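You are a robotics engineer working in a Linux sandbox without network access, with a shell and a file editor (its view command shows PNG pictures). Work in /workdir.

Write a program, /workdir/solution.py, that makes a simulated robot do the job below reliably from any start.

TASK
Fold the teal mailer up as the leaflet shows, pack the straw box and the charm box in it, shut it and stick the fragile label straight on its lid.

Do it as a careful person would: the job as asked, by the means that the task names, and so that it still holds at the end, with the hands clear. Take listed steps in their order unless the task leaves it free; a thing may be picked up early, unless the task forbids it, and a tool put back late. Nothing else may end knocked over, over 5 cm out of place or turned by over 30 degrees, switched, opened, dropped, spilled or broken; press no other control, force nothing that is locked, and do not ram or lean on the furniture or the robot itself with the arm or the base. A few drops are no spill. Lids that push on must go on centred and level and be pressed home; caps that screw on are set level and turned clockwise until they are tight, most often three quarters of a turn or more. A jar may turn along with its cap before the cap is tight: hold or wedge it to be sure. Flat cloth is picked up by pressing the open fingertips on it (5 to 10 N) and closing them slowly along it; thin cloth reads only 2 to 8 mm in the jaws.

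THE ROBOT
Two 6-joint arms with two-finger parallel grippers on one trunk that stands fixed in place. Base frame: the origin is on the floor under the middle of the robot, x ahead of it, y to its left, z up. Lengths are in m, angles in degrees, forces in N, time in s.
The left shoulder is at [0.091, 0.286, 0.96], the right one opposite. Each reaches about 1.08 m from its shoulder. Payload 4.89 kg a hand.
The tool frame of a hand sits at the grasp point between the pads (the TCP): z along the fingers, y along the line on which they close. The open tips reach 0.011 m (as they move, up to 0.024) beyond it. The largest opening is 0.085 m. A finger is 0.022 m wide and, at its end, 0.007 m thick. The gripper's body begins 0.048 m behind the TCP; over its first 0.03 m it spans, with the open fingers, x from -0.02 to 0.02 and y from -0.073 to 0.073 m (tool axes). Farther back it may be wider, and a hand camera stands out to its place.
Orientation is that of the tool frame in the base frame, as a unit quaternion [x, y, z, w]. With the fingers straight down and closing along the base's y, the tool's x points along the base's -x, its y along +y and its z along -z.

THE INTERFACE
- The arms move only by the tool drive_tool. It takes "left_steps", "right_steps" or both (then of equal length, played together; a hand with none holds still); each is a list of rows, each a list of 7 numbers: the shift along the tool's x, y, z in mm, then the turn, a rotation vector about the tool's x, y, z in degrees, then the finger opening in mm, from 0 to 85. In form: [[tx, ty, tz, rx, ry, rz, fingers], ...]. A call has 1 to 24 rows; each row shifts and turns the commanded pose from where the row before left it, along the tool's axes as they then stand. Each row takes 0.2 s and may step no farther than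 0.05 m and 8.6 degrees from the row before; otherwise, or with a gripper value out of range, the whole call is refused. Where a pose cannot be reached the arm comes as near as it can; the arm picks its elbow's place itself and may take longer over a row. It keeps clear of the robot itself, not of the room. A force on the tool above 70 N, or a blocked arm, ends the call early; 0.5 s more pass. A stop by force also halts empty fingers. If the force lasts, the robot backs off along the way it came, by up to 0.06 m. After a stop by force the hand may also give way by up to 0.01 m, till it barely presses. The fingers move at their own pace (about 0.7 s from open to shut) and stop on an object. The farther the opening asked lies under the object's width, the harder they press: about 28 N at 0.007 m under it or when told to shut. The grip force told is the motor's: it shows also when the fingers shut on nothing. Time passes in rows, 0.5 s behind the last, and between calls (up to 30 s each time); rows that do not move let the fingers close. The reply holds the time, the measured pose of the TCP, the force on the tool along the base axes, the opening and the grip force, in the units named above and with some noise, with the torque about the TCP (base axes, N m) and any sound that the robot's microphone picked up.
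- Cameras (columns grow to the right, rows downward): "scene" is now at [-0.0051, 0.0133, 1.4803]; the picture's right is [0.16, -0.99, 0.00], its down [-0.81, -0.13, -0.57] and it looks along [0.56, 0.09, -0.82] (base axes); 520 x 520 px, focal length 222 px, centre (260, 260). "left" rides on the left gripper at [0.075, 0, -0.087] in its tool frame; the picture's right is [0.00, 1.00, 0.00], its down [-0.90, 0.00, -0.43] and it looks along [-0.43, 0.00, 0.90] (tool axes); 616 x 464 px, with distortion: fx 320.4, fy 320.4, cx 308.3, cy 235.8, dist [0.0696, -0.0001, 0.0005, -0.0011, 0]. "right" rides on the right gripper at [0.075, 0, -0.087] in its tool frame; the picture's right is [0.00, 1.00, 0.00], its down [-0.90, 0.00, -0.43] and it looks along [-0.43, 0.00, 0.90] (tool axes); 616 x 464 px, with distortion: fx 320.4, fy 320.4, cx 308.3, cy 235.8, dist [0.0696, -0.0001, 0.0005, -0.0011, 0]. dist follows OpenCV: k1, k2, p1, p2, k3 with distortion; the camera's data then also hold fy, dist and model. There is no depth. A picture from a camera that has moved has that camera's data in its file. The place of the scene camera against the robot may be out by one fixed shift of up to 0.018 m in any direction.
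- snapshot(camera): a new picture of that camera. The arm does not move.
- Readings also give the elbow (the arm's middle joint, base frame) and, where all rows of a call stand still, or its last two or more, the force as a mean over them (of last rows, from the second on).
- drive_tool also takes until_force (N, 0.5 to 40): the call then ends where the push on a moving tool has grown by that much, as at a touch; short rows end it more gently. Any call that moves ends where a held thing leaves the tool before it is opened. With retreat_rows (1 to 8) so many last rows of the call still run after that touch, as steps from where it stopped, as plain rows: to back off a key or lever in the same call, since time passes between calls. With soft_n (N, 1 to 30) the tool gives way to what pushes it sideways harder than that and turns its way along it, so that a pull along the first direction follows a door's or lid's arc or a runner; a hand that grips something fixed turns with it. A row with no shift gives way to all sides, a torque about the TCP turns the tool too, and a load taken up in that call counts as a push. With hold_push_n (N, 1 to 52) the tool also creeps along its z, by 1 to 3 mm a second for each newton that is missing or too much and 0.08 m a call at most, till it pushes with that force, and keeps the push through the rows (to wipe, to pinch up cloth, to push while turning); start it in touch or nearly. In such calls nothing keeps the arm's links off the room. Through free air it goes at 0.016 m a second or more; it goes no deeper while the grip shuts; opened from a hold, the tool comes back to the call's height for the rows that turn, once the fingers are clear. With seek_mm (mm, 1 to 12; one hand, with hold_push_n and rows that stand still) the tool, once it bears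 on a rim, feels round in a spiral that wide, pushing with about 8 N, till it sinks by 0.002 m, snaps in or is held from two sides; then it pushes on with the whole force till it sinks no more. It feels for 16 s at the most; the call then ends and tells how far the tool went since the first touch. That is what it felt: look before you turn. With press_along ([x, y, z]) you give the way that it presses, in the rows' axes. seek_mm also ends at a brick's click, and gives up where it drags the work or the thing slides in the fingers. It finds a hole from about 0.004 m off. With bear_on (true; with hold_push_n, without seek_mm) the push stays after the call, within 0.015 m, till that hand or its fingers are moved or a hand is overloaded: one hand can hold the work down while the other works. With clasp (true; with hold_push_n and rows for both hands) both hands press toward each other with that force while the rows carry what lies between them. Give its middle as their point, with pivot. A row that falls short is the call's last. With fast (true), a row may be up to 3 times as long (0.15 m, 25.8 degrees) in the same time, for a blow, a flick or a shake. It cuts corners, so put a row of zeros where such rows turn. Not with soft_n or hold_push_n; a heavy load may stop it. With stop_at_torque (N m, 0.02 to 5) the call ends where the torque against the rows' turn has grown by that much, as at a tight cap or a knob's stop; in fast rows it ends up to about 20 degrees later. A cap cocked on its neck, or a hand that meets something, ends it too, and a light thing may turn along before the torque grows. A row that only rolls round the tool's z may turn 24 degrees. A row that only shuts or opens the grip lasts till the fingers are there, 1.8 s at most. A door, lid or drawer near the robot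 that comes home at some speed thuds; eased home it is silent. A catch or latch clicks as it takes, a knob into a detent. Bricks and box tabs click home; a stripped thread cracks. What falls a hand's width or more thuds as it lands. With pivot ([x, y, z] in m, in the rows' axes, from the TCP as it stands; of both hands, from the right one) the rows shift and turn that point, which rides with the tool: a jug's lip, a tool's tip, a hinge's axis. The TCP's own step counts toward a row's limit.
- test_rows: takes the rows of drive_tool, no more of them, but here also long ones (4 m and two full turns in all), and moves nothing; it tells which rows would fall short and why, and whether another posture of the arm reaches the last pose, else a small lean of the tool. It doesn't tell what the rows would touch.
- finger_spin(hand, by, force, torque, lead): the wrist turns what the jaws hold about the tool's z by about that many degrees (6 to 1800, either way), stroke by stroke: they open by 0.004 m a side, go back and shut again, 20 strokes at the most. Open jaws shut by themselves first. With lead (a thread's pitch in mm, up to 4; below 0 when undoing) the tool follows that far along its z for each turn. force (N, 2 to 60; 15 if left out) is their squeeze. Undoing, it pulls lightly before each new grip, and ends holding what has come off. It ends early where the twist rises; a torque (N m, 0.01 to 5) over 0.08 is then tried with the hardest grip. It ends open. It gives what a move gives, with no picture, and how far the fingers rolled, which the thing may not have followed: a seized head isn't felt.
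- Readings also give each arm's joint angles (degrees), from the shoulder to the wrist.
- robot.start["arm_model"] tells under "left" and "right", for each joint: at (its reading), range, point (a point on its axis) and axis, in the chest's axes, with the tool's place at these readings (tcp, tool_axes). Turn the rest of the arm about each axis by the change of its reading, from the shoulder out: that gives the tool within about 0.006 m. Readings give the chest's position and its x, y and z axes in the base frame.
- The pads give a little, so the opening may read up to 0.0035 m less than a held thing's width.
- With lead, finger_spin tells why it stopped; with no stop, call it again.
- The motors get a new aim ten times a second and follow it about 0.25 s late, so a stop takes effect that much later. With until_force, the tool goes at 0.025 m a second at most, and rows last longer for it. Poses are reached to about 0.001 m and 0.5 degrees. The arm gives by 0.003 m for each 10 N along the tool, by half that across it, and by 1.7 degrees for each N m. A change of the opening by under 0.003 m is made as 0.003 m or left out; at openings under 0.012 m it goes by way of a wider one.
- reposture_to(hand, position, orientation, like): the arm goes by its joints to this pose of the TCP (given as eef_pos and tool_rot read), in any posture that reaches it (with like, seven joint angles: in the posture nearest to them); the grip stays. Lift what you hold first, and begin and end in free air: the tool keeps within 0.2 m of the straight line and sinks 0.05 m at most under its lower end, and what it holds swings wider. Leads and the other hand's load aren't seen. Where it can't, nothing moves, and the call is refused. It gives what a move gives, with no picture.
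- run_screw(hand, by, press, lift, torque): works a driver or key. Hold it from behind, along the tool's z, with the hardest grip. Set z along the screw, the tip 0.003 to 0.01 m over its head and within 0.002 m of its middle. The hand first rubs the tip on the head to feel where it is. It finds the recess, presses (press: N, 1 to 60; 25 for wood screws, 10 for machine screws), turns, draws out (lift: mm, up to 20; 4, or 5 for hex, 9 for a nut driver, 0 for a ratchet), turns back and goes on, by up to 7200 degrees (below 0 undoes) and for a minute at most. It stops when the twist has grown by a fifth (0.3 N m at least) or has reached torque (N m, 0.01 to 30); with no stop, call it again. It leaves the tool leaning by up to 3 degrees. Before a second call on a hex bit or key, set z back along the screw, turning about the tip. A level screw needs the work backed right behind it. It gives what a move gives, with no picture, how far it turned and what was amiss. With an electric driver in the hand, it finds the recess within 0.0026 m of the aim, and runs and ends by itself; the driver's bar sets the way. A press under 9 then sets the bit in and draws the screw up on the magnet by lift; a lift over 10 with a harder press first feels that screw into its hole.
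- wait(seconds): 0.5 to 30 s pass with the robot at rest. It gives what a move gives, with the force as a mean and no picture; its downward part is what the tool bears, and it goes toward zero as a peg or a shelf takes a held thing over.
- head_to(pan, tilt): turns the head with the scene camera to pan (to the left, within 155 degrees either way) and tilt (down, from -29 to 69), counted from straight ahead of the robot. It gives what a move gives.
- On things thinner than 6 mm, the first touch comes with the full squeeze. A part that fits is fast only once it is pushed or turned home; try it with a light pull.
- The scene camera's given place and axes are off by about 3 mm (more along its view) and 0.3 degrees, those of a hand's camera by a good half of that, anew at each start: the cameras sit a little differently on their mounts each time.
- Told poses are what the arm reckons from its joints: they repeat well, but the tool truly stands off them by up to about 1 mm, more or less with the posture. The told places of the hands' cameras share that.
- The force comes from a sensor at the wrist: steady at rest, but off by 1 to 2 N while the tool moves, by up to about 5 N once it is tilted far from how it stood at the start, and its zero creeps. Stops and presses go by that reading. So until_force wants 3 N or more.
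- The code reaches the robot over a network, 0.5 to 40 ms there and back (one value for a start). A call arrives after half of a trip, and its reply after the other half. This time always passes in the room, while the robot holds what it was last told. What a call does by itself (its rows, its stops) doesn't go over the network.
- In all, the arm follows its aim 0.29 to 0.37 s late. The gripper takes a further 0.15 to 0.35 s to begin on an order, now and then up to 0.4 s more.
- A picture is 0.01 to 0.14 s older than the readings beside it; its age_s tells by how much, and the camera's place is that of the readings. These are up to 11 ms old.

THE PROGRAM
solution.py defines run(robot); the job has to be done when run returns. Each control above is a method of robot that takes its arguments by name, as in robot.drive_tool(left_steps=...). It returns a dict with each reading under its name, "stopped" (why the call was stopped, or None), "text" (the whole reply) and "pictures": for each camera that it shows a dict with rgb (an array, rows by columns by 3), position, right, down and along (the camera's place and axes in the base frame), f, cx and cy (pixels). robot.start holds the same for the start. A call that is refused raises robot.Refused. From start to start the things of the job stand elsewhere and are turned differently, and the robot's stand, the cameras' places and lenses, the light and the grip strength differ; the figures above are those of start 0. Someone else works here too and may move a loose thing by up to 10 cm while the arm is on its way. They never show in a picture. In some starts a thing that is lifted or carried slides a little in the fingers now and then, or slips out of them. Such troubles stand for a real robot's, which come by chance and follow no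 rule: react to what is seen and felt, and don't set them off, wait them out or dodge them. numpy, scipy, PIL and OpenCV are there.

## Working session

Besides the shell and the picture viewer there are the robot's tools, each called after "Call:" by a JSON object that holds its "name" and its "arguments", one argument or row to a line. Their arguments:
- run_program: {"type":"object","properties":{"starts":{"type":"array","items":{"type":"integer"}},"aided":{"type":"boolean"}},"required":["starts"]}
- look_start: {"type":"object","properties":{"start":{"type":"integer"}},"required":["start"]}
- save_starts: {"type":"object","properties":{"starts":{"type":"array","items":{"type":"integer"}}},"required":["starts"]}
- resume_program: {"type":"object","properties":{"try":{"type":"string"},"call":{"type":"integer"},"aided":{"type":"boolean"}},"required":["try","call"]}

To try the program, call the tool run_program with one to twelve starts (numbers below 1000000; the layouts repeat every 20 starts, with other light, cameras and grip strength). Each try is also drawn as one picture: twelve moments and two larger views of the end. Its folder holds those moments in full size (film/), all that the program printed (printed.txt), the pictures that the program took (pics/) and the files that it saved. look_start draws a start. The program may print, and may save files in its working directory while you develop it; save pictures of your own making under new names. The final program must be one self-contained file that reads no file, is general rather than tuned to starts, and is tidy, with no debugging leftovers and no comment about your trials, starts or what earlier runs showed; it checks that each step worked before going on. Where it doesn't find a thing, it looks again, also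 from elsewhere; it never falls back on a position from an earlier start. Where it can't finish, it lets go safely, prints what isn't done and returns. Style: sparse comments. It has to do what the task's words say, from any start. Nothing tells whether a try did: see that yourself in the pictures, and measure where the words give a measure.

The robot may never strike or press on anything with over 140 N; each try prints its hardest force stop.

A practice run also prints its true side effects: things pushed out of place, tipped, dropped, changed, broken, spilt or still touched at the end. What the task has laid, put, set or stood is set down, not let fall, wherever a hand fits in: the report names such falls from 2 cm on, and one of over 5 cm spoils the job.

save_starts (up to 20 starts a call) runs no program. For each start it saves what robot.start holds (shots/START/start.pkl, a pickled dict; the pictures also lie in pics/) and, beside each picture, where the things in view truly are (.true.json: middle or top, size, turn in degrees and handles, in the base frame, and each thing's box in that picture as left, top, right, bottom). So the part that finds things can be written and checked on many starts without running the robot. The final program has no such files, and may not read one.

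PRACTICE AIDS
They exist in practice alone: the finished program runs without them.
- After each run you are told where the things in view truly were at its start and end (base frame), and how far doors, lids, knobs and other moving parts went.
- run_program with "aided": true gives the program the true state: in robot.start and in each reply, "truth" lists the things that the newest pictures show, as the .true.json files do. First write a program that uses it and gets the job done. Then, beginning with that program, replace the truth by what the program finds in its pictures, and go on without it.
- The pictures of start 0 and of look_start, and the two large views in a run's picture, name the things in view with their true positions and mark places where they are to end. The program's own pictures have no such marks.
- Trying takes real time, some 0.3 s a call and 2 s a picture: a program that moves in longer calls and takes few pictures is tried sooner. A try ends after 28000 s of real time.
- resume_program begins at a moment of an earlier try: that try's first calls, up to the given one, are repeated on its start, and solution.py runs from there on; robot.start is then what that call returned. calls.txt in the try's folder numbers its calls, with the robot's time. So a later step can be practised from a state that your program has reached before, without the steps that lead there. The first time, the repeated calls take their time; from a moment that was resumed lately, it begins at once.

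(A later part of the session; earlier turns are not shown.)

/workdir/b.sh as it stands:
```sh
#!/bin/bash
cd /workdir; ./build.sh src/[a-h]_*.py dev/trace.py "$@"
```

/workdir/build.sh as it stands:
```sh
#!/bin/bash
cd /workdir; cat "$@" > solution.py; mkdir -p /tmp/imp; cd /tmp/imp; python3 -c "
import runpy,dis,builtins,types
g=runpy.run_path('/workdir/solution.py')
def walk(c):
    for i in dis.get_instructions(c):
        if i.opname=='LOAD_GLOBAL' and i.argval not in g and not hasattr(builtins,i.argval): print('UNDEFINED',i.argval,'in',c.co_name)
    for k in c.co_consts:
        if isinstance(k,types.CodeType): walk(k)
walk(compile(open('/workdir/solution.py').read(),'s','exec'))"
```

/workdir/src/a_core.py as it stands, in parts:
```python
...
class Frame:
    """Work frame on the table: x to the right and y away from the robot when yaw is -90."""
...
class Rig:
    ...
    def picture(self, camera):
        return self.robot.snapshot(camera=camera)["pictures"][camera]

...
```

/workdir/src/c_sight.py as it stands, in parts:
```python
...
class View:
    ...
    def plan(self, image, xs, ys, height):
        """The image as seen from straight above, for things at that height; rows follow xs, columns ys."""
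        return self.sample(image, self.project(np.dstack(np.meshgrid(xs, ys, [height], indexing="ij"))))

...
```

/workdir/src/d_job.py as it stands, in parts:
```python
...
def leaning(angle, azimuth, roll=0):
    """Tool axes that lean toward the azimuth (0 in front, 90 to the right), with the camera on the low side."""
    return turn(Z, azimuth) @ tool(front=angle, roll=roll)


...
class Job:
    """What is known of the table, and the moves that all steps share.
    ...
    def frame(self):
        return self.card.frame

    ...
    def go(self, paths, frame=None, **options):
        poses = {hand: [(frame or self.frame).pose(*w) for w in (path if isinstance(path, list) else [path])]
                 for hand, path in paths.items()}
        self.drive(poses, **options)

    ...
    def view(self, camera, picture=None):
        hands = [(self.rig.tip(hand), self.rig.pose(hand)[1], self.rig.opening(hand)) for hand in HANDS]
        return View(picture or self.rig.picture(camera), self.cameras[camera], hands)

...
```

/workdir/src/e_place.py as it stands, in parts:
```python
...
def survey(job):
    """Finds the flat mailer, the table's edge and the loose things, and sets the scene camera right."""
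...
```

```bash
cd /workdir && cat > dev/leaf.py <<'P'


def resumed(robot):
    job = Job(robot)
    survey(job)
    hand = "right" if job.frame.origin[1] < 0 else "left"
    v = job.view("scene")
    xs, ys = job.edge + np.arange(560, 760, 4.0), np.arange(-500, 500, 4.0)
    white = v.plan(((v.hsv[..., 1] < 0.25) & (v.hsv[..., 2] > 0.85)).astype(np.float32), xs, ys, 800).mean(0)
    y = float(np.clip(job.frame.origin[1], -150, 150))
    f = Frame((min(job.edge + 430, 930), y, 740), -90)
    job.go({hand: ((0, 0, 170), leaning(58, 0), 85)}, f)
    p = job.rig.picture(hand)
    cv2.imwrite("leaf.png", p["rgb"][..., ::-1])
P
./b.sh dev/leaf.py
```

```text
(no output)
```

Call:
{"name": "run_program", "arguments": {
  "starts": [1,3,6,7,13,36],
  "aided": true
}}

```text
start 1: the program ran to its end; ended at 8 s after 7 calls; force stops 0; side effects: none; picture: runs/089_start1/film.png
truly, at the start (base frame, m): teal mailer middle [0.563, 0.028, 0.741], turned -76.0 degrees; straw box middle [0.581, 0.426, 0.749], turned -95.0 degrees; teal mailer inside top [0.566, 0.029, 0.743], turned -76.0 degrees; charm box middle [0.663, 0.394, 0.75], turned -95.0 degrees; fragile label middle [0.637, -0.301, 0.815], turned -88.0 degrees; teal mailer right front ear middle [0.501, -0.126, 0.741], turned to -0.0 degrees (shut 90.0, open 0.0); teal mailer right outer wall middle [0.597, -0.108, 0.741], turned to 0.0 degrees (shut 90.0, open 0.0); teal mailer right wall top middle [0.606, -0.143, 0.741], turned to 0.0 degrees (shut 90.0, open 0.0); teal mailer right inner wall middle [0.615, -0.177, 0.741], turned to 0.0 degrees (shut 90.0, open 0.0); teal mailer right back ear middle [0.69, -0.078, 0.741], turned to 0.0 degrees (shut 90.0, open 0.0); teal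 mailer front wall middle [0.467, 0.004, 0.741], turned to 0.0 degrees (shut 90.0, open 0.0); label feeder middle [0.674, -0.3, 0.777], turned -88.0 degrees; teal mailer left inner wall middle [0.51, 0.234, 0.741], turned to 0.0 degrees (shut 90.0, open 0.0); teal mailer left wall top middle [0.519, 0.2, 0.741], turned to 0.0 degrees (shut 90.0, open 0.0); teal mailer back wall middle [0.659, 0.053, 0.741], turned to -0.0 degrees (shut 90.0, open 0.0); teal mailer left outer wall middle [0.528, 0.165, 0.741], turned to 0.0 degrees (shut 90.0, open 0.0)
truly, at the end (base frame, m): teal mailer middle [0.563, 0.028, 0.741], turned -76.0 degrees; teal mailer inside top [0.566, 0.029, 0.743], turned -76.0 degrees; fragile label middle [0.637, -0.301, 0.815], turned -88.0 degrees; teal mailer tuck flap middle [0.844, 0.1, 0.741], turned to -0.0 degrees (shut 90.0, open 0.0); teal mailer right lid wing middle [0.784, -0.041, 0.741], turned to 0.0 degrees (shut 90.0, open 0.0); teal mailer lid middle [0.753, 0.077, 0.741], turned to 0.0 degrees (shut 90.0, open 0.0); teal mailer back wall middle [0.659, 0.053, 0.741], turned to -0.0 degrees (shut 90.0, open 0.0); teal mailer right back ear middle [0.69, -0.078, 0.741], turned to 0.0 degrees (shut 90.0, open 0.0); label feeder middle [0.674, -0.3, 0.777], turned -88.0 degrees; teal mailer right inner wall middle [0.615, -0.177, 0.741], turned to 0.0 degrees (shut 90.0, open 0.0); mailer leaflet middle [1.092, 0.06, 0.873], turned -83.0 degrees; teal mailer left lid wing middle [0.724, 0.195, 0.741], turned to 0.0 degrees (shut 90.0, open 0.0); teal mailer right wall top middle [0.606, -0.143, 0.741], turned to 0.0 degrees (shut 90.0, open 0.0); teal mailer right outer wall middle [0.597, -0.108, 0.741], turned to 0.0 degrees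 (shut 90.0, open 0.0); teal mailer right front ear middle [0.501, -0.126, 0.741], turned to -0.0 degrees (shut 90.0, open 0.0); teal mailer left back ear middle [0.624, 0.183, 0.741], turned to 0.0 degrees (shut 90.0, open 0.0)
truly, parts that move: teal mailer right front ear turns from 90 (shut) to 0 (open) degrees: -0 at the start, -0 to -0 on the way, -0 at the end; teal mailer right outer wall turns from 90 (shut) to 0 (open) degrees: 0 at the start, 0 to 0 on the way, 0 at the end; teal mailer right wall top turns from 90 (shut) to 0 (open) degrees: 0 at the start, 0 to 0 on the way, 0 at the end; teal mailer right inner wall turns from 90 (shut) to 0 (open) degrees: 0 at the start, 0 to 0 on the way, 0 at the end; teal mailer right back ear turns from 90 (shut) to 0 (open) degrees: 0 at the start, 0 to 0 on the way, 0 at the end; teal mailer front wall turns from 90 (shut) to 0 (open) degrees: 0 at the start, 0 to 0 on the way, 0 at the end; teal mailer left inner wall turns from 90 (shut) to 0 (open) degrees: 0 at the start, 0 to 0 on the way, 0 at the end; teal mailer left wall top turns from 90 (shut) to 0 (open) degrees: 0 at the start, 0 to 0 on the way, 0 at the end

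start 3: the program ran to its end; ended at 8 s after 7 calls; force stops 0; side effects: none; picture: runs/089_start3/film.png
truly, at the start (base frame, m): teal mailer middle [0.591, 0.001, 0.741], turned -119.0 degrees; straw box middle [0.566, 0.287, 0.749], turned -103.0 degrees; teal mailer inside top [0.594, -0.001, 0.743], turned -119.0 degrees; charm box middle [0.653, 0.298, 0.75], turned -100.0 degrees; fragile label middle [0.638, -0.398, 0.815], turned -97.0 degrees; teal mailer right outer wall middle [0.523, -0.123, 0.741], turned to 0.0 degrees (shut 90.0, open 0.0); teal mailer right wall top middle [0.506, -0.154, 0.741], turned to 0.0 degrees (shut 90.0, open 0.0); teal mailer right inner wall middle [0.489, -0.185, 0.741], turned to 0.0 degrees (shut 90.0, open 0.0); teal mailer right back ear middle [0.612, -0.164, 0.741], turned to 0.0 degrees (shut 90.0, open 0.0); teal mailer right front ear middle [0.44, -0.07, 0.741], turned to -0.0 degrees (shut 90.0, open 0.0); teal mailer back wall middle [0.678, -0.047, 0.741], turned to -0.0 degrees (shut 90.0, open 0.0); teal mailer right lid wing middle [0.706, -0.2, 0.741], turned to 0.0 degrees (shut 90.0, open 0.0); teal mailer front wall middle [0.504, 0.049, 0.741], turned to 0.0 degrees (shut 90.0, open 0.0); teal mailer left inner wall middle [0.693, 0.187, 0.741], turned to 0.0 degrees (shut 90.0, open 0.0); teal mailer left front ear middle [0.57, 0.166, 0.741], turned to -0.0 degrees (shut 90.0, open 0.0); teal mailer left wall top middle [0.676, 0.156, 0.741], turned to 0.0 degrees (shut 90.0, open 0.0)
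truly, at the end (base frame, m): teal mailer middle [0.591, 0.001, 0.741], turned -119.0 degrees; straw box middle [0.566, 0.287, 0.749], turned -103.0 degrees; teal mailer inside top [0.594, -0.001, 0.743], turned -119.0 degrees; fragile label middle [0.638, -0.398, 0.815], turned -97.0 degrees; teal mailer left lid wing middle [0.823, 0.012, 0.741], turned to 0.0 degrees (shut 90.0, open 0.0); teal mailer lid middle [0.763, -0.093, 0.741], turned to 0.0 degrees (shut 90.0, open 0.0); teal mailer left back ear middle [0.741, 0.072, 0.741], turned to 0.0 degrees (shut 90.0, open 0.0); teal mailer tuck flap middle [0.845, -0.138, 0.741], turned to -0.0 degrees (shut 90.0, open 0.0); teal mailer back wall middle [0.678, -0.047, 0.741], turned to -0.0 degrees (shut 90.0, open 0.0); teal mailer right back ear middle [0.612, -0.164, 0.741], turned to 0.0 degrees (shut 90.0, open 0.0); teal mailer right lid wing middle [0.706, -0.2, 0.741], turned to 0.0 degrees (shut 90.0, open 0.0); mailer leaflet middle [1.095, -0.071, 0.873], turned -85.0 degrees; teal mailer left outer wall middle [0.659, 0.125, 0.741], turned to 0.0 degrees (shut 90.0, open 0.0); teal mailer left wall top middle [0.676, 0.156, 0.741], turned to 0.0 degrees (shut 90.0, open 0.0); label feeder middle [0.676, -0.403, 0.777], turned -97.0 degrees; teal mailer left inner wall middle [0.693, 0.187, 0.741], turned to 0.0 degrees (shut 90.0, open 0.0)
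truly, parts that move: teal mailer right outer wall turns from 90 (shut) to 0 (open) degrees: 0 at the start, 0 to 0 on the way, 0 at the end; teal mailer right wall top turns from 90 (shut) to 0 (open) degrees: 0 at the start, 0 to 0 on the way, 0 at the end; teal mailer right inner wall turns from 90 (shut) to 0 (open) degrees: 0 at the start, 0 to 0 on the way, 0 at the end; teal mailer right back ear turns from 90 (shut) to 0 (open) degrees: 0 at the start, 0 to 0 on the way, 0 at the end; teal mailer right front ear turns from 90 (shut) to 0 (open) degrees: -0 at the start, -0 to -0 on the way, -0 at the end; teal mailer back wall turns from 90 (shut) to 0 (open) degrees: -0 at the start, -0 to -0 on the way, -0 at the end; teal mailer right lid wing turns from 90 (shut) to 0 (open) degrees: 0 at the start, 0 to 0 on the way, 0 at the end; teal mailer front wall turns from 90 (shut) to 0 (open) degrees: 0 at the start, 0 to 0 on the way, 0 at the end

start 6: the program ran to its end; ended at 8 s after 7 calls; force stops 0; side effects: none; picture: runs/089_start6/film.png
truly, at the start (base frame, m): teal mailer middle [0.547, -0.01, 0.741], turned -60.0 degrees; straw box middle [0.523, 0.354, 0.749], turned -92.0 degrees; teal mailer inside top [0.55, -0.008, 0.743], turned -60.0 degrees; charm box middle [0.628, 0.352, 0.75], turned -81.0 degrees; fragile label middle [0.578, -0.358, 0.815], turned -76.0 degrees; label feeder middle [0.615, -0.349, 0.777], turned -76.0 degrees; teal mailer right inner wall middle [0.652, -0.194, 0.741], turned to 0.0 degrees (shut 90.0, open 0.0); teal mailer right wall top middle [0.635, -0.163, 0.741], turned to 0.0 degrees (shut 90.0, open 0.0); teal mailer right outer wall middle [0.617, -0.132, 0.741], turned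 to 0.0 degrees (shut 90.0, open 0.0); teal mailer right back ear middle [0.699, -0.078, 0.741], turned to 0.0 degrees (shut 90.0, open 0.0); teal mailer left inner wall middle [0.441, 0.174, 0.741], turned to 0.0 degrees (shut 90.0, open 0.0); teal mailer right front ear middle [0.529, -0.176, 0.741], turned to -0.0 degrees (shut 90.0, open 0.0); teal mailer left back ear middle [0.564, 0.156, 0.741], turned to 0.0 degrees (shut 90.0, open 0.0); teal mailer left wall top middle [0.458, 0.143, 0.741], turned to 0.0 degrees (shut 90.0, open 0.0); teal mailer left outer wall middle [0.476, 0.112, 0.741], turned to 0.0 degrees (shut 90.0, open 0.0); teal mailer left lid wing middle [0.658, 0.194, 0.741], turned to 0.0 degrees (shut 90.0, open 0.0)
truly, at the end (base frame, m): teal mailer middle [0.547, -0.01, 0.741], turned -60.0 degrees; straw box middle [0.523, 0.354, 0.749], turned -92.0 degrees; teal mailer inside top [0.55, -0.008, 0.743], turned -60.0 degrees; charm box middle [0.628, 0.352, 0.75], turned -81.0 degrees; teal mailer right lid wing middle [0.779, -0.016, 0.741], turned to 0.0 degrees (shut 90.0, open 0.0); teal mailer right back ear middle [0.699, -0.078, 0.741], turned to 0.0 degrees (shut 90.0, open 0.0); teal mailer lid middle [0.717, 0.088, 0.741], turned to 0.0 degrees (shut 90.0, open 0.0); teal mailer tuck flap middle [0.798, 0.135, 0.741], turned to -0.0 degrees (shut 90.0, open 0.0); mailer leaflet middle [1.018, 0.009, 0.873], turned -89.0 degrees; teal mailer back wall middle [0.633, 0.04, 0.741], turned to -0.0 degrees (shut 90.0, open 0.0); teal mailer left lid wing middle [0.658, 0.194, 0.741], turned to 0.0 degrees (shut 90.0, open 0.0); teal mailer right outer wall middle [0.617, -0.132, 0.741], turned to 0.0 degrees (shut 90.0, open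 0.0); teal mailer left back ear middle [0.564, 0.156, 0.741], turned to 0.0 degrees (shut 90.0, open 0.0); teal mailer right wall top middle [0.635, -0.163, 0.741], turned to 0.0 degrees (shut 90.0, open 0.0); teal mailer right inner wall middle [0.652, -0.194, 0.741], turned to 0.0 degrees (shut 90.0, open 0.0); teal mailer left wall top middle [0.458, 0.143, 0.741], turned to 0.0 degrees (shut 90.0, open 0.0)
truly, parts that move: teal mailer right inner wall turns from 90 (shut) to 0 (open) degrees: 0 at the start, 0 to 0 on the way, 0 at the end; teal mailer right wall top turns from 90 (shut) to 0 (open) degrees: 0 at the start, 0 to 0 on the way, 0 at the end; teal mailer right outer wall turns from 90 (shut) to 0 (open) degrees: 0 at the start, 0 to 0 on the way, 0 at the end; teal mailer right back ear turns from 90 (shut) to 0 (open) degrees: 0 at the start, 0 to 0 on the way, 0 at the end; teal mailer left inner wall turns from 90 (shut) to 0 (open) degrees: 0 at the start, 0 to 0 on the way, 0 at the end; teal mailer right front ear turns from 90 (shut) to 0 (open) degrees: -0 at the start, -0 to -0 on the way, -0 at the end; teal mailer left back ear turns from 90 (shut) to 0 (open) degrees: 0 at the start, 0 to 0 on the way, 0 at the end; teal mailer left wall top turns from 90 (shut) to 0 (open) degrees: 0 at the start, 0 to 0 on the way, 0 at the end

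start 7: the program ran to its end; ended at 9 s after 7 calls; force stops 0; side effects: none; picture: runs/089_start7/film.png
truly, at the start (base frame, m): teal mailer middle [0.768, -0.139, 0.741], turned -23.0 degrees; straw box middle [0.66, 0.31, 0.749], turned -90.0 degrees; teal mailer inside top [0.77, -0.135, 0.743], turned -23.0 degrees; charm box middle [0.77, 0.29, 0.75], turned -90.0 degrees; fragile label middle [0.722, -0.41, 0.815], turned -90.0 degrees; teal t-shirt middle [0.903, 0.49, 0.772], its own corners (two of the hem, then the upper outer ends) [[0.824, 0.485, 0.741], [0.896, 0.493, 0.741], [0.952, 0.391, 0.741], [0.848, 0.566, 0.741]], the middle of its top edge [0.987, 0.467, 0.745], 20% lying open; label feeder middle [0.76, -0.41, 0.777], turned -90.0 degrees; teal mailer left lid wing middle [0.733, 0.091, 0.741], turned to 0.0 degrees (shut 90.0, open 0.0); teal mailer left front ear middle [0.606, -0.176, 0.741], turned to -0.0 degrees (shut 90.0, open 0.0); teal mailer front wall middle [0.73, -0.23, 0.741], turned to 0.0 degrees (shut 90.0, open 0.0); teal mailer tuck flap middle [0.881, 0.129, 0.741], turned to -0.0 degrees (shut 90.0, open 0.0); teal mailer left outer wall middle [0.638, -0.084, 0.741], turned to 0.0 degrees (shut 90.0, open 0.0); teal mailer lid middle [0.844, 0.042, 0.741], turned to 0.0 degrees (shut 90.0, open 0.0); teal mailer left back ear middle [0.682, 0.004, 0.741], turned to 0.0 degrees (shut 90.0, open 0.0); teal mailer left wall top middle [0.605, -0.07, 0.741], turned to 0.0 degrees (shut 90.0, open 0.0); teal mailer left inner wall middle [0.573, -0.056, 0.741], turned to 0.0 degrees (shut 90.0, open 0.0)
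truly, at the end (base frame, m): teal mailer middle [0.768, -0.139, 0.741], turned -23.0 degrees; straw box middle [0.66, 0.31, 0.749], turned -90.0 degrees; teal mailer inside top [0.77, -0.135, 0.743], turned -23.0 degrees; charm box middle [0.77, 0.29, 0.75], turned -90.0 degrees; teal mailer right back ear middle [0.93, -0.101, 0.741], turned to 0.0 degrees (shut 90.0, open 0.0); teal mailer right outer wall middle [0.898, -0.194, 0.741], turned to 0.0 degrees (shut 90.0, open 0.0); teal mailer right wall top middle [0.931, -0.207, 0.741], turned to 0.0 degrees (shut 90.0, open 0.0); teal mailer right inner wall middle [0.964, -0.221, 0.741], turned to 0.0 degrees (shut 90.0, open 0.0); teal mailer right lid wing middle [0.957, -0.004, 0.741], turned to 0.0 degrees (shut 90.0, open 0.0); teal mailer back wall middle [0.807, -0.047, 0.741], turned to -0.0 degrees (shut 90.0, open 0.0); teal mailer right front ear middle [0.854, -0.281, 0.741], turned to -0.0 degrees (shut 90.0, open 0.0); teal mailer lid middle [0.844, 0.042, 0.741], turned to 0.0 degrees (shut 90.0, open 0.0); mailer leaflet middle [1.16, -0.05, 0.873], turned -90.0 degrees; teal mailer left lid wing middle [0.733, 0.091, 0.741], turned to 0.0 degrees (shut 90.0, open 0.0); teal mailer front wall middle [0.73, -0.23, 0.741], turned to 0.0 degrees (shut 90.0, open 0.0); teal mailer tuck flap middle [0.881, 0.129, 0.741], turned to -0.0 degrees (shut 90.0, open 0.0)
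truly, parts that move: teal mailer left lid wing turns from 90 (shut) to 0 (open) degrees: 0 at the start, 0 to 0 on the way, 0 at the end; teal mailer left front ear turns from 90 (shut) to 0 (open) degrees: -0 at the start, -0 to -0 on the way, -0 at the end; teal mailer front wall turns from 90 (shut) to 0 (open) degrees: 0 at the start, 0 to 0 on the way, 0 at the end; teal mailer tuck flap turns from 90 (shut) to 0 (open) degrees: -0 at the start, -0 to -0 on the way, -0 at the end; teal mailer left outer wall turns from 90 (shut) to 0 (open) degrees: 0 at the start, 0 to 0 on the way, 0 at the end; teal mailer lid turns from 90 (shut) to 0 (open) degrees: 0 at the start, 0 to 0 on the way, 0 at the end; teal mailer left back ear turns from 90 (shut) to 0 (open) degrees: 0 at the start, 0 to 0 on the way, 0 at the end; teal mailer left wall top turns from 90 (shut) to 0 (open) degrees: 0 at the start, 0 to 0 on the way, 0 at the end

start 13: the program ran to its end; ended at 8 s after 7 calls; force stops 0; side effects: none; picture: runs/089_start13/film.png
truly, at the start (base frame, m): teal mailer middle [0.644, -0.022, 0.741], turned -159.0 degrees; straw box middle [0.623, 0.331, 0.749], turned -102.0 degrees; teal mailer inside top [0.646, -0.026, 0.743], turned -159.0 degrees; charm box middle [0.733, 0.28, 0.75], turned -75.0 degrees; fragile label middle [0.693, -0.417, 0.815], turned -81.0 degrees; teal mailer right back ear middle [0.553, -0.161, 0.741], turned to 0.0 degrees (shut 90.0, open 0.0); teal mailer right lid wing middle [0.6, -0.25, 0.741], turned to 0.0 degrees (shut 90.0, open 0.0); teal mailer back wall middle [0.679, -0.115, 0.741], turned to -0.0 degrees (shut 90.0, open 0.0); teal mailer right outer wall middle [0.512, -0.072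, 0.741], turned to -0.0 degrees (shut 90.0, open 0.0); teal mailer right wall top middle [0.479, -0.084, 0.741], turned to -0.0 degrees (shut 90.0, open 0.0); teal mailer lid middle [0.714, -0.206, 0.741], turned to 0.0 degrees (shut 90.0, open 0.0); teal mailer right inner wall middle [0.446, -0.097, 0.741], turned to -0.0 degrees (shut 90.0, open 0.0); teal mailer tuck flap middle [0.747, -0.294, 0.741], turned to -0.0 degrees (shut 90.0, open 0.0); teal mailer right front ear middle [0.484, 0.022, 0.741], turned to -0.0 degrees (shut 90.0, open 0.0); label feeder middle [0.73, -0.411, 0.777], turned -81.0 degrees; teal mailer front wall middle [0.61, 0.07, 0.741], turned to 0.0 degrees (shut 90.0, open 0.0)
truly, at the end (base frame, m): teal mailer middle [0.644, -0.022, 0.741], turned -159.0 degrees; straw box middle [0.623, 0.331, 0.749], turned -102.0 degrees; teal mailer inside top [0.646, -0.026, 0.743], turned -159.0 degrees; charm box middle [0.733, 0.28, 0.75], turned -75.0 degrees; teal mailer left inner wall middle [0.843, 0.053, 0.741], turned to 0.0 degrees (shut 90.0, open 0.0); teal mailer left back ear middle [0.805, -0.066, 0.741], turned to 0.0 degrees (shut 90.0, open 0.0); teal mailer left wall top middle [0.81, 0.04, 0.741], turned to 0.0 degrees (shut 90.0, open 0.0); teal mailer left outer wall middle [0.776, 0.028, 0.741], turned to 0.0 degrees (shut 90.0, open 0.0); mailer leaflet middle [1.103, -0.038, 0.873], turned -82.0 degrees; teal mailer left lid wing middle [0.828, -0.165, 0.741], turned to 0.0 degrees (shut 90.0, open 0.0); teal mailer left front ear middle [0.736, 0.117, 0.741], turned to -0.0 degrees (shut 90.0, open 0.0); teal mailer back wall middle [0.679, -0.115, 0.741], turned to -0.0 degrees (shut 90.0, open 0.0); teal mailer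 front wall middle [0.61, 0.07, 0.741], turned to 0.0 degrees (shut 90.0, open 0.0); teal mailer lid middle [0.714, -0.206, 0.741], turned to 0.0 degrees (shut 90.0, open 0.0); teal mailer right front ear middle [0.484, 0.022, 0.741], turned to -0.0 degrees (shut 90.0, open 0.0); teal t-shirt middle [0.853, 0.49, 0.772], its own corners (two of the hem, then the upper outer ends) [[0.774, 0.485, 0.741], [0.846, 0.493, 0.741], [0.902, 0.391, 0.741], [0.798, 0.566, 0.741]], the middle of its top edge [0.937, 0.467, 0.745], 20% lying open
truly, parts that move: teal mailer right back ear turns from 90 (shut) to 0 (open) degrees: 0 at the start, 0 to 0 on the way, 0 at the end; teal mailer right lid wing turns from 90 (shut) to 0 (open) degrees: 0 at the start, 0 to 0 on the way, 0 at the end; teal mailer back wall turns from 90 (shut) to 0 (open) degrees: -0 at the start, -0 to -0 on the way, -0 at the end; teal mailer right outer wall turns from 90 (shut) to 0 (open) degrees: -0 at the start, -0 to -0 on the way, -0 at the end; teal mailer right wall top turns from 90 (shut) to 0 (open) degrees: -0 at the start, -0 to -0 on the way, -0 at the end; teal mailer lid turns from 90 (shut) to 0 (open) degrees: 0 at the start, 0 to 0 on the way, 0 at the end; teal mailer right inner wall turns from 90 (shut) to 0 (open) degrees: -0 at the start, -0 to -0 on the way, -0 at the end; teal mailer tuck flap turns from 90 (shut) to 0 (open) degrees: -0 at the start, -0 to -0 on the way, -0 at the end

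start 36: the program ran to its end; ended at 7 s after 7 calls; force stops 0; side effects: none; picture: runs/089_start36/film.png
truly, at the start (base frame, m): teal mailer middle [0.697, -0.058, 0.741], turned -110.0 degrees; straw box middle [0.688, 0.284, 0.749], turned -93.0 degrees; teal mailer inside top [0.7, -0.059, 0.743], turned -110.0 degrees; charm box middle [0.76, 0.261, 0.75], turned -96.0 degrees; fragile label middle [0.714, -0.431, 0.815], turned -93.0 degrees; teal mailer left front ear middle [0.651, 0.102, 0.741], turned to -0.0 degrees (shut 90.0, open 0.0); teal mailer right inner wall middle [0.624, -0.257, 0.741], turned to 0.0 degrees (shut 90.0, open 0.0); teal mailer left inner wall middle [0.769, 0.142, 0.741], turned to 0.0 degrees (shut 90.0, open 0.0); teal mailer right wall top middle [0.636, -0.224, 0.741], turned to 0.0 degrees (shut 90.0, open 0.0); teal mailer left wall top middle [0.757, 0.108, 0.741], turned to 0.0 degrees (shut 90.0, open 0.0); teal mailer right outer wall middle [0.649, -0.19, 0.741], turned to 0.0 degrees (shut 90.0, open 0.0); teal mailer right front ear middle [0.559, -0.151, 0.741], turned to -0.0 degrees (shut 90.0, open 0.0); teal mailer left outer wall middle [0.744, 0.075, 0.741], turned to 0.0 degrees (shut 90.0, open 0.0); teal mailer right back ear middle [0.743, -0.218, 0.741], turned to 0.0 degrees (shut 90.0, open 0.0); label feeder middle [0.752, -0.433, 0.777], turned -93.0 degrees; teal mailer front wall middle [0.604, -0.024, 0.741], turned to 0.0 degrees (shut 90.0, open 0.0)
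truly, at the end (base frame, m): teal mailer middle [0.697, -0.058, 0.741], turned -110.0 degrees; straw box middle [0.688, 0.284, 0.749], turned -93.0 degrees; teal mailer inside top [0.7, -0.059, 0.743], turned -110.0 degrees; charm box middle [0.76, 0.261, 0.75], turned -96.0 degrees; teal mailer left lid wing middle [0.924, -0.011, 0.741], turned to 0.0 degrees (shut 90.0, open 0.0); teal mailer lid middle [0.881, -0.125, 0.741], turned to 0.0 degrees (shut 90.0, open 0.0); teal mailer tuck flap middle [0.969, -0.157, 0.741], turned to -0.0 degrees (shut 90.0, open 0.0); teal mailer left back ear middle [0.834, 0.036, 0.741], turned to 0.0 degrees (shut 90.0, open 0.0); teal mailer back wall middle [0.79, -0.092, 0.741], turned to -0.0 degrees (shut 90.0, open 0.0); teal mailer right lid wing middle [0.841, -0.239, 0.741], turned to 0.0 degrees (shut 90.0, open 0.0); teal mailer left inner wall middle [0.769, 0.142, 0.741], turned to 0.0 degrees (shut 90.0, open 0.0); mailer leaflet middle [1.179, -0.058, 0.873], turned -95.0 degrees; teal mailer left wall top middle [0.757, 0.108, 0.741], turned to 0.0 degrees (shut 90.0, open 0.0); teal mailer left outer wall middle [0.744, 0.075, 0.741], turned to 0.0 degrees (shut 90.0, open 0.0); teal mailer left front ear middle [0.651, 0.102, 0.741], turned to -0.0 degrees (shut 90.0, open 0.0); teal mailer right back ear middle [0.743, -0.218, 0.741], turned to 0.0 degrees (shut 90.0, open 0.0)
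truly, parts that move: teal mailer left front ear turns from 90 (shut) to 0 (open) degrees: -0 at the start, -0 to -0 on the way, -0 at the end; teal mailer right inner wall turns from 90 (shut) to 0 (open) degrees: 0 at the start, 0 to 0 on the way, 0 at the end; teal mailer left inner wall turns from 90 (shut) to 0 (open) degrees: 0 at the start, 0 to 0 on the way, 0 at the end; teal mailer right wall top turns from 90 (shut) to 0 (open) degrees: 0 at the start, 0 to 0 on the way, 0 at the end; teal mailer left wall top turns from 90 (shut) to 0 (open) degrees: 0 at the start, 0 to 0 on the way, 0 at the end; teal mailer right outer wall turns from 90 (shut) to 0 (open) degrees: 0 at the start, 0 to 0 on the way, 0 at the end; teal mailer right front ear turns from 90 (shut) to 0 (open) degrees: -0 at the start, -0 to -0 on the way, -0 at the end; teal mailer left outer wall turns from 90 (shut) to 0 (open) degrees: 0 at the start, 0 to 0 on the way, 0 at the end
```

```bash
cd /workdir && ./b.sh && python3 - <<'Q'
import cv2,glob,numpy as np
ims=[cv2.imread(f) for f in sorted(glob.glob('runs/089_*/leaf.png'))]
ims=[cv2.resize(i[:330,80:540],None,fx=1.3,fy=1.3,interpolation=cv2.INTER_CUBIC) for i in ims]
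cv2.imwrite('view/a.png',np.vstack([np.hstack(ims[:3]),np.hstack(ims[3:])]))
Q
```

```text
(no output)
```

View /workdir/view/a.png

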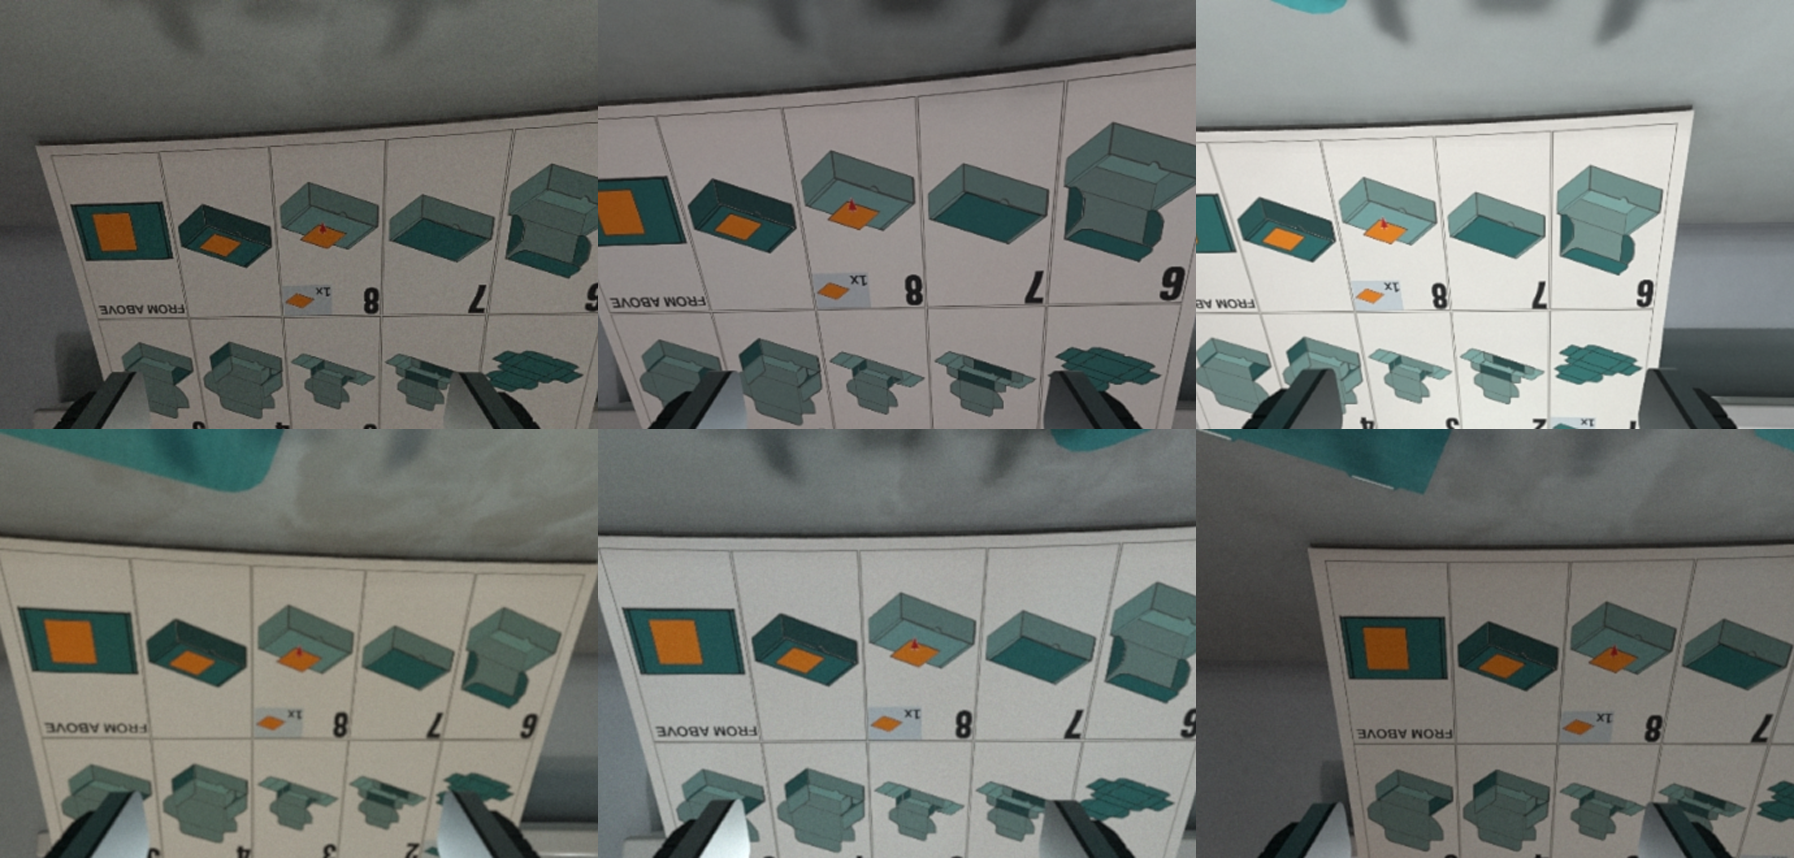

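```bash
cd /workdir; awk 'length>120 {print FILENAME":"FNR": "length": "$0}' src/*.py; python3 -m pyflakes --version; python3 -m pycodestyle --version
```

```text
src/a_core.py:86: 121:         return 1000 * vec(*self.reply[hand + "_eef_pos"]), Rotation.from_quat(self.reply[hand + "_tool_rot"]).as_matrix()
src/c_sight.py:47: 121:         self.teal = ((self.chroma > 0.27 * (rgb[..., 1] + 8)) & (np.abs(self.hsv[..., 0] - 182) < 14)).astype(np.float32)
src/c_sight.py:114: 125:             planes.append((*normal, normal @ a, any(abs((a - vec(*c, 0)) @ o) + abs((b - a) @ o) < 0.1 for c, o in creases)))
src/c_sight.py:218: 129:             columns.append(CARRIES[panels, index] * (twist(rot @ vec(*crease, 0) + self.shifts[index]) @ rot @ np.cross(out, Z)))
src/c_sight.py:243: 127:                         {n: self.angles.get(n, 0) + d for n, d in zip(NAMES[1:], moved[5:]) if n in self.angles or n in slack})
src/c_sight.py:310: 122:         return np.concatenate([(view.project(placed(change).world(shape)) @ ways).max(0) for view, _ in sights]) - extents
src/c_sight.py:335: 129:     return best_match(matched([(view, pixels)], block(THINGS[name][1]), rough) for pixels, rough in candidates(view, name, foot))
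src/c_sight.py:342: 126:     return best_match(matched(list(zip(views, (pixels, other))), block(THINGS[name][1]), Frame(rough.origin, rough.yaw, tilt))
src/d_job.py:75: 125:         """The card fitted to the views. `expected` gives the likely angle, least and most, of the folds that were worked."""
src/e_place.py:89: 136:     way = max((turning, -turning), key=lambda w: min(18, *(room_at(job, job.frame.world((g * 177, g * w * 80.5, 0))) for g in (-1, 1))))
src/e_place.py:117: 123:     job.go({hand: [(notch[hand] + aside[hand] + up * Z, UPRIGHT, 0) for up in (0, 20, 110)] for hand in HANDS}, frames[-1])
src/f_fold.py:44: 125:         radius, azimuth, offset = (np.interp(angle, (17, 50, 100), v) for v in ((226, 220, 212), (62, 90, 90), (82, 78, 75)))
src/f_fold.py:60: 126:     at = wedge(Crease((0, -66.5, 1.5), -Y, 65.5, 104), (0, 60, 80, 115), (28, 28, 40, 62), (15, 15, 16, 18), (28, 20, 20, 25))
src/f_fold.py:87: 125:     job.go({"left": [at(*key) for key in ramp([(start, 222, 45), (100, 222, 45), (130, 230, 0), (130, 52, 0)], (7, 17, 4))]})
src/f_fold.py:128: 123:         keys = [(-42, 52, 16, 35, 0), (0, 54, 15, 35, 5), (30, 54, 16, 32, 15), (90, 50, 24, 18, 22), (125, 50, 22, 6, 24),
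src/f_fold.py:131: 134:         job.go({hand: [((g * 235, 20, 150), first[1], 0), moved(first, vec(g * 70, 0, 85)), moved(first, vec(g * 12, 0, 15)), first]})
src/f_fold.py:205: 126:     job.go({hand: [*arc(lambda a: at(a, bite), 55, 30, 9), at(30, -4), at(27, -14), moved(at(30, -14), 70 * Z), perch(hand)]})
src/f_fold.py:252: 123:         for leg in ([(0, start, 52), (4, 42, 45), (88, 45, 45)], [(88, 45, 45), (38, 30, 45), (38, 30, 13), (90, 32, 13)]):
src/f_fold.py:273: 126:     """Presses the wall's top down with the palm till both tabs click; the jaws only guide, as a firm grip would not slide."""
src/f_fold.py:285: 121:         job.go({hand: [((x, 30, z), axes, rig.aim[hand][2]) for z in (*np.linspace(17, depth, 8), depth, depth, 4, 11)]})
src/f_fold.py:288: 134:     job.go({hand: [((x, 30, 14), axes, 16), ((x, 30, 22), axes, 26), ((x, 0, 75), axes, 26), ((x, -30, 130), axes, 26), perch(hand)]})
src/f_fold.py:295: 126:     crease = Crease((g * 97.3, job.frame.local(job.card.outlines()[NAMES.index("lid")].mean(0))[1], 140), g * X, 56.7, 50, -Y)
src/f_fold.py:303: 130:     job.go({hand: [((g * 250, 30, 190), first[1], 0), moved(first, vec(g * 80, 0, 40)), moved(first, vec(g * 30, 0, 10)), first]})
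src/f_fold.py:328: 126:     opening = [(0, 0, 0), (0, -3, 0), (3, -3, 2), (6, -3, 4), (10, -3, 5), (16, -2, 4), (21, -2, 3), (26, -2, 2), (31, -2, 1)]
src/f_fold.py:337: 122:     """Steers the tuck flap inside the front wall in the V of the open jaws, with a fingertip behind the box as a stop."""
src/f_fold.py:340: 127:     way_in = [(vec(-g * x, y, z), tool(-g * 45), 0) for x, y, z in ((200, 70, 150), (138, 92, 52), (88, 92, 22), (88, 80, 22))]
src/f_fold.py:347: 131:         knee = hinge + 129.7 * vec(0, -sin(lid), cos(lid)) + 1.5 / cos(tuck / 2) * vec(0, cos(lid + tuck / 2), sin(lid + tuck / 2))
src/g_pack.py:21: 122:     """Finds a thing from high above its last place or around it, fixes its pose from two sides, and goes to the perch."""
src/g_pack.py:177: 128:         seen = best_match(matched([(view, pixels)], HANGING, wanted) for pixels in patches(oranges(view)) if len(pixels) > 3000)
src/g_pack.py:193: 127:     job.go({"left": [((-70, 0, 190), presser, 0), *(((LABEL_AT - 12, 0, LID_TOP + up), presser, 0) for up in (42, 12, 5, 0))]})
src/g_pack.py:216: 121:     job.go({"left": [waypoint for place in places for waypoint in dab(*place, depth)] + [((LABEL_AT, 0, 150), axes, 0)]})
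src/h_main.py:4: 121:     job.ensure(f"the {joint} is not folded", step, lambda: job.angle(joint) >= least, {joint: (likely, *scan), **others})
src/h_main.py:37: 125:     """Leaning back, the back wall raises its ears into the side wall's way; leaning forward, it lowers the wings into it."""
src/h_main.py:114: 122: STAGES = [("finding the things", survey), ("squaring the mailer up", bring_to_edge), ("front and back wall", stand_walls),
src/h_main.py:115: 124:           ("ears", fold_ears), ("side walls", fold_sides), ("packing", pack_boxes), ("wings and tuck flap", fold_lid_flaps),
python3.13: No module named pyflakes
python3.13: No module named pycodestyle
```

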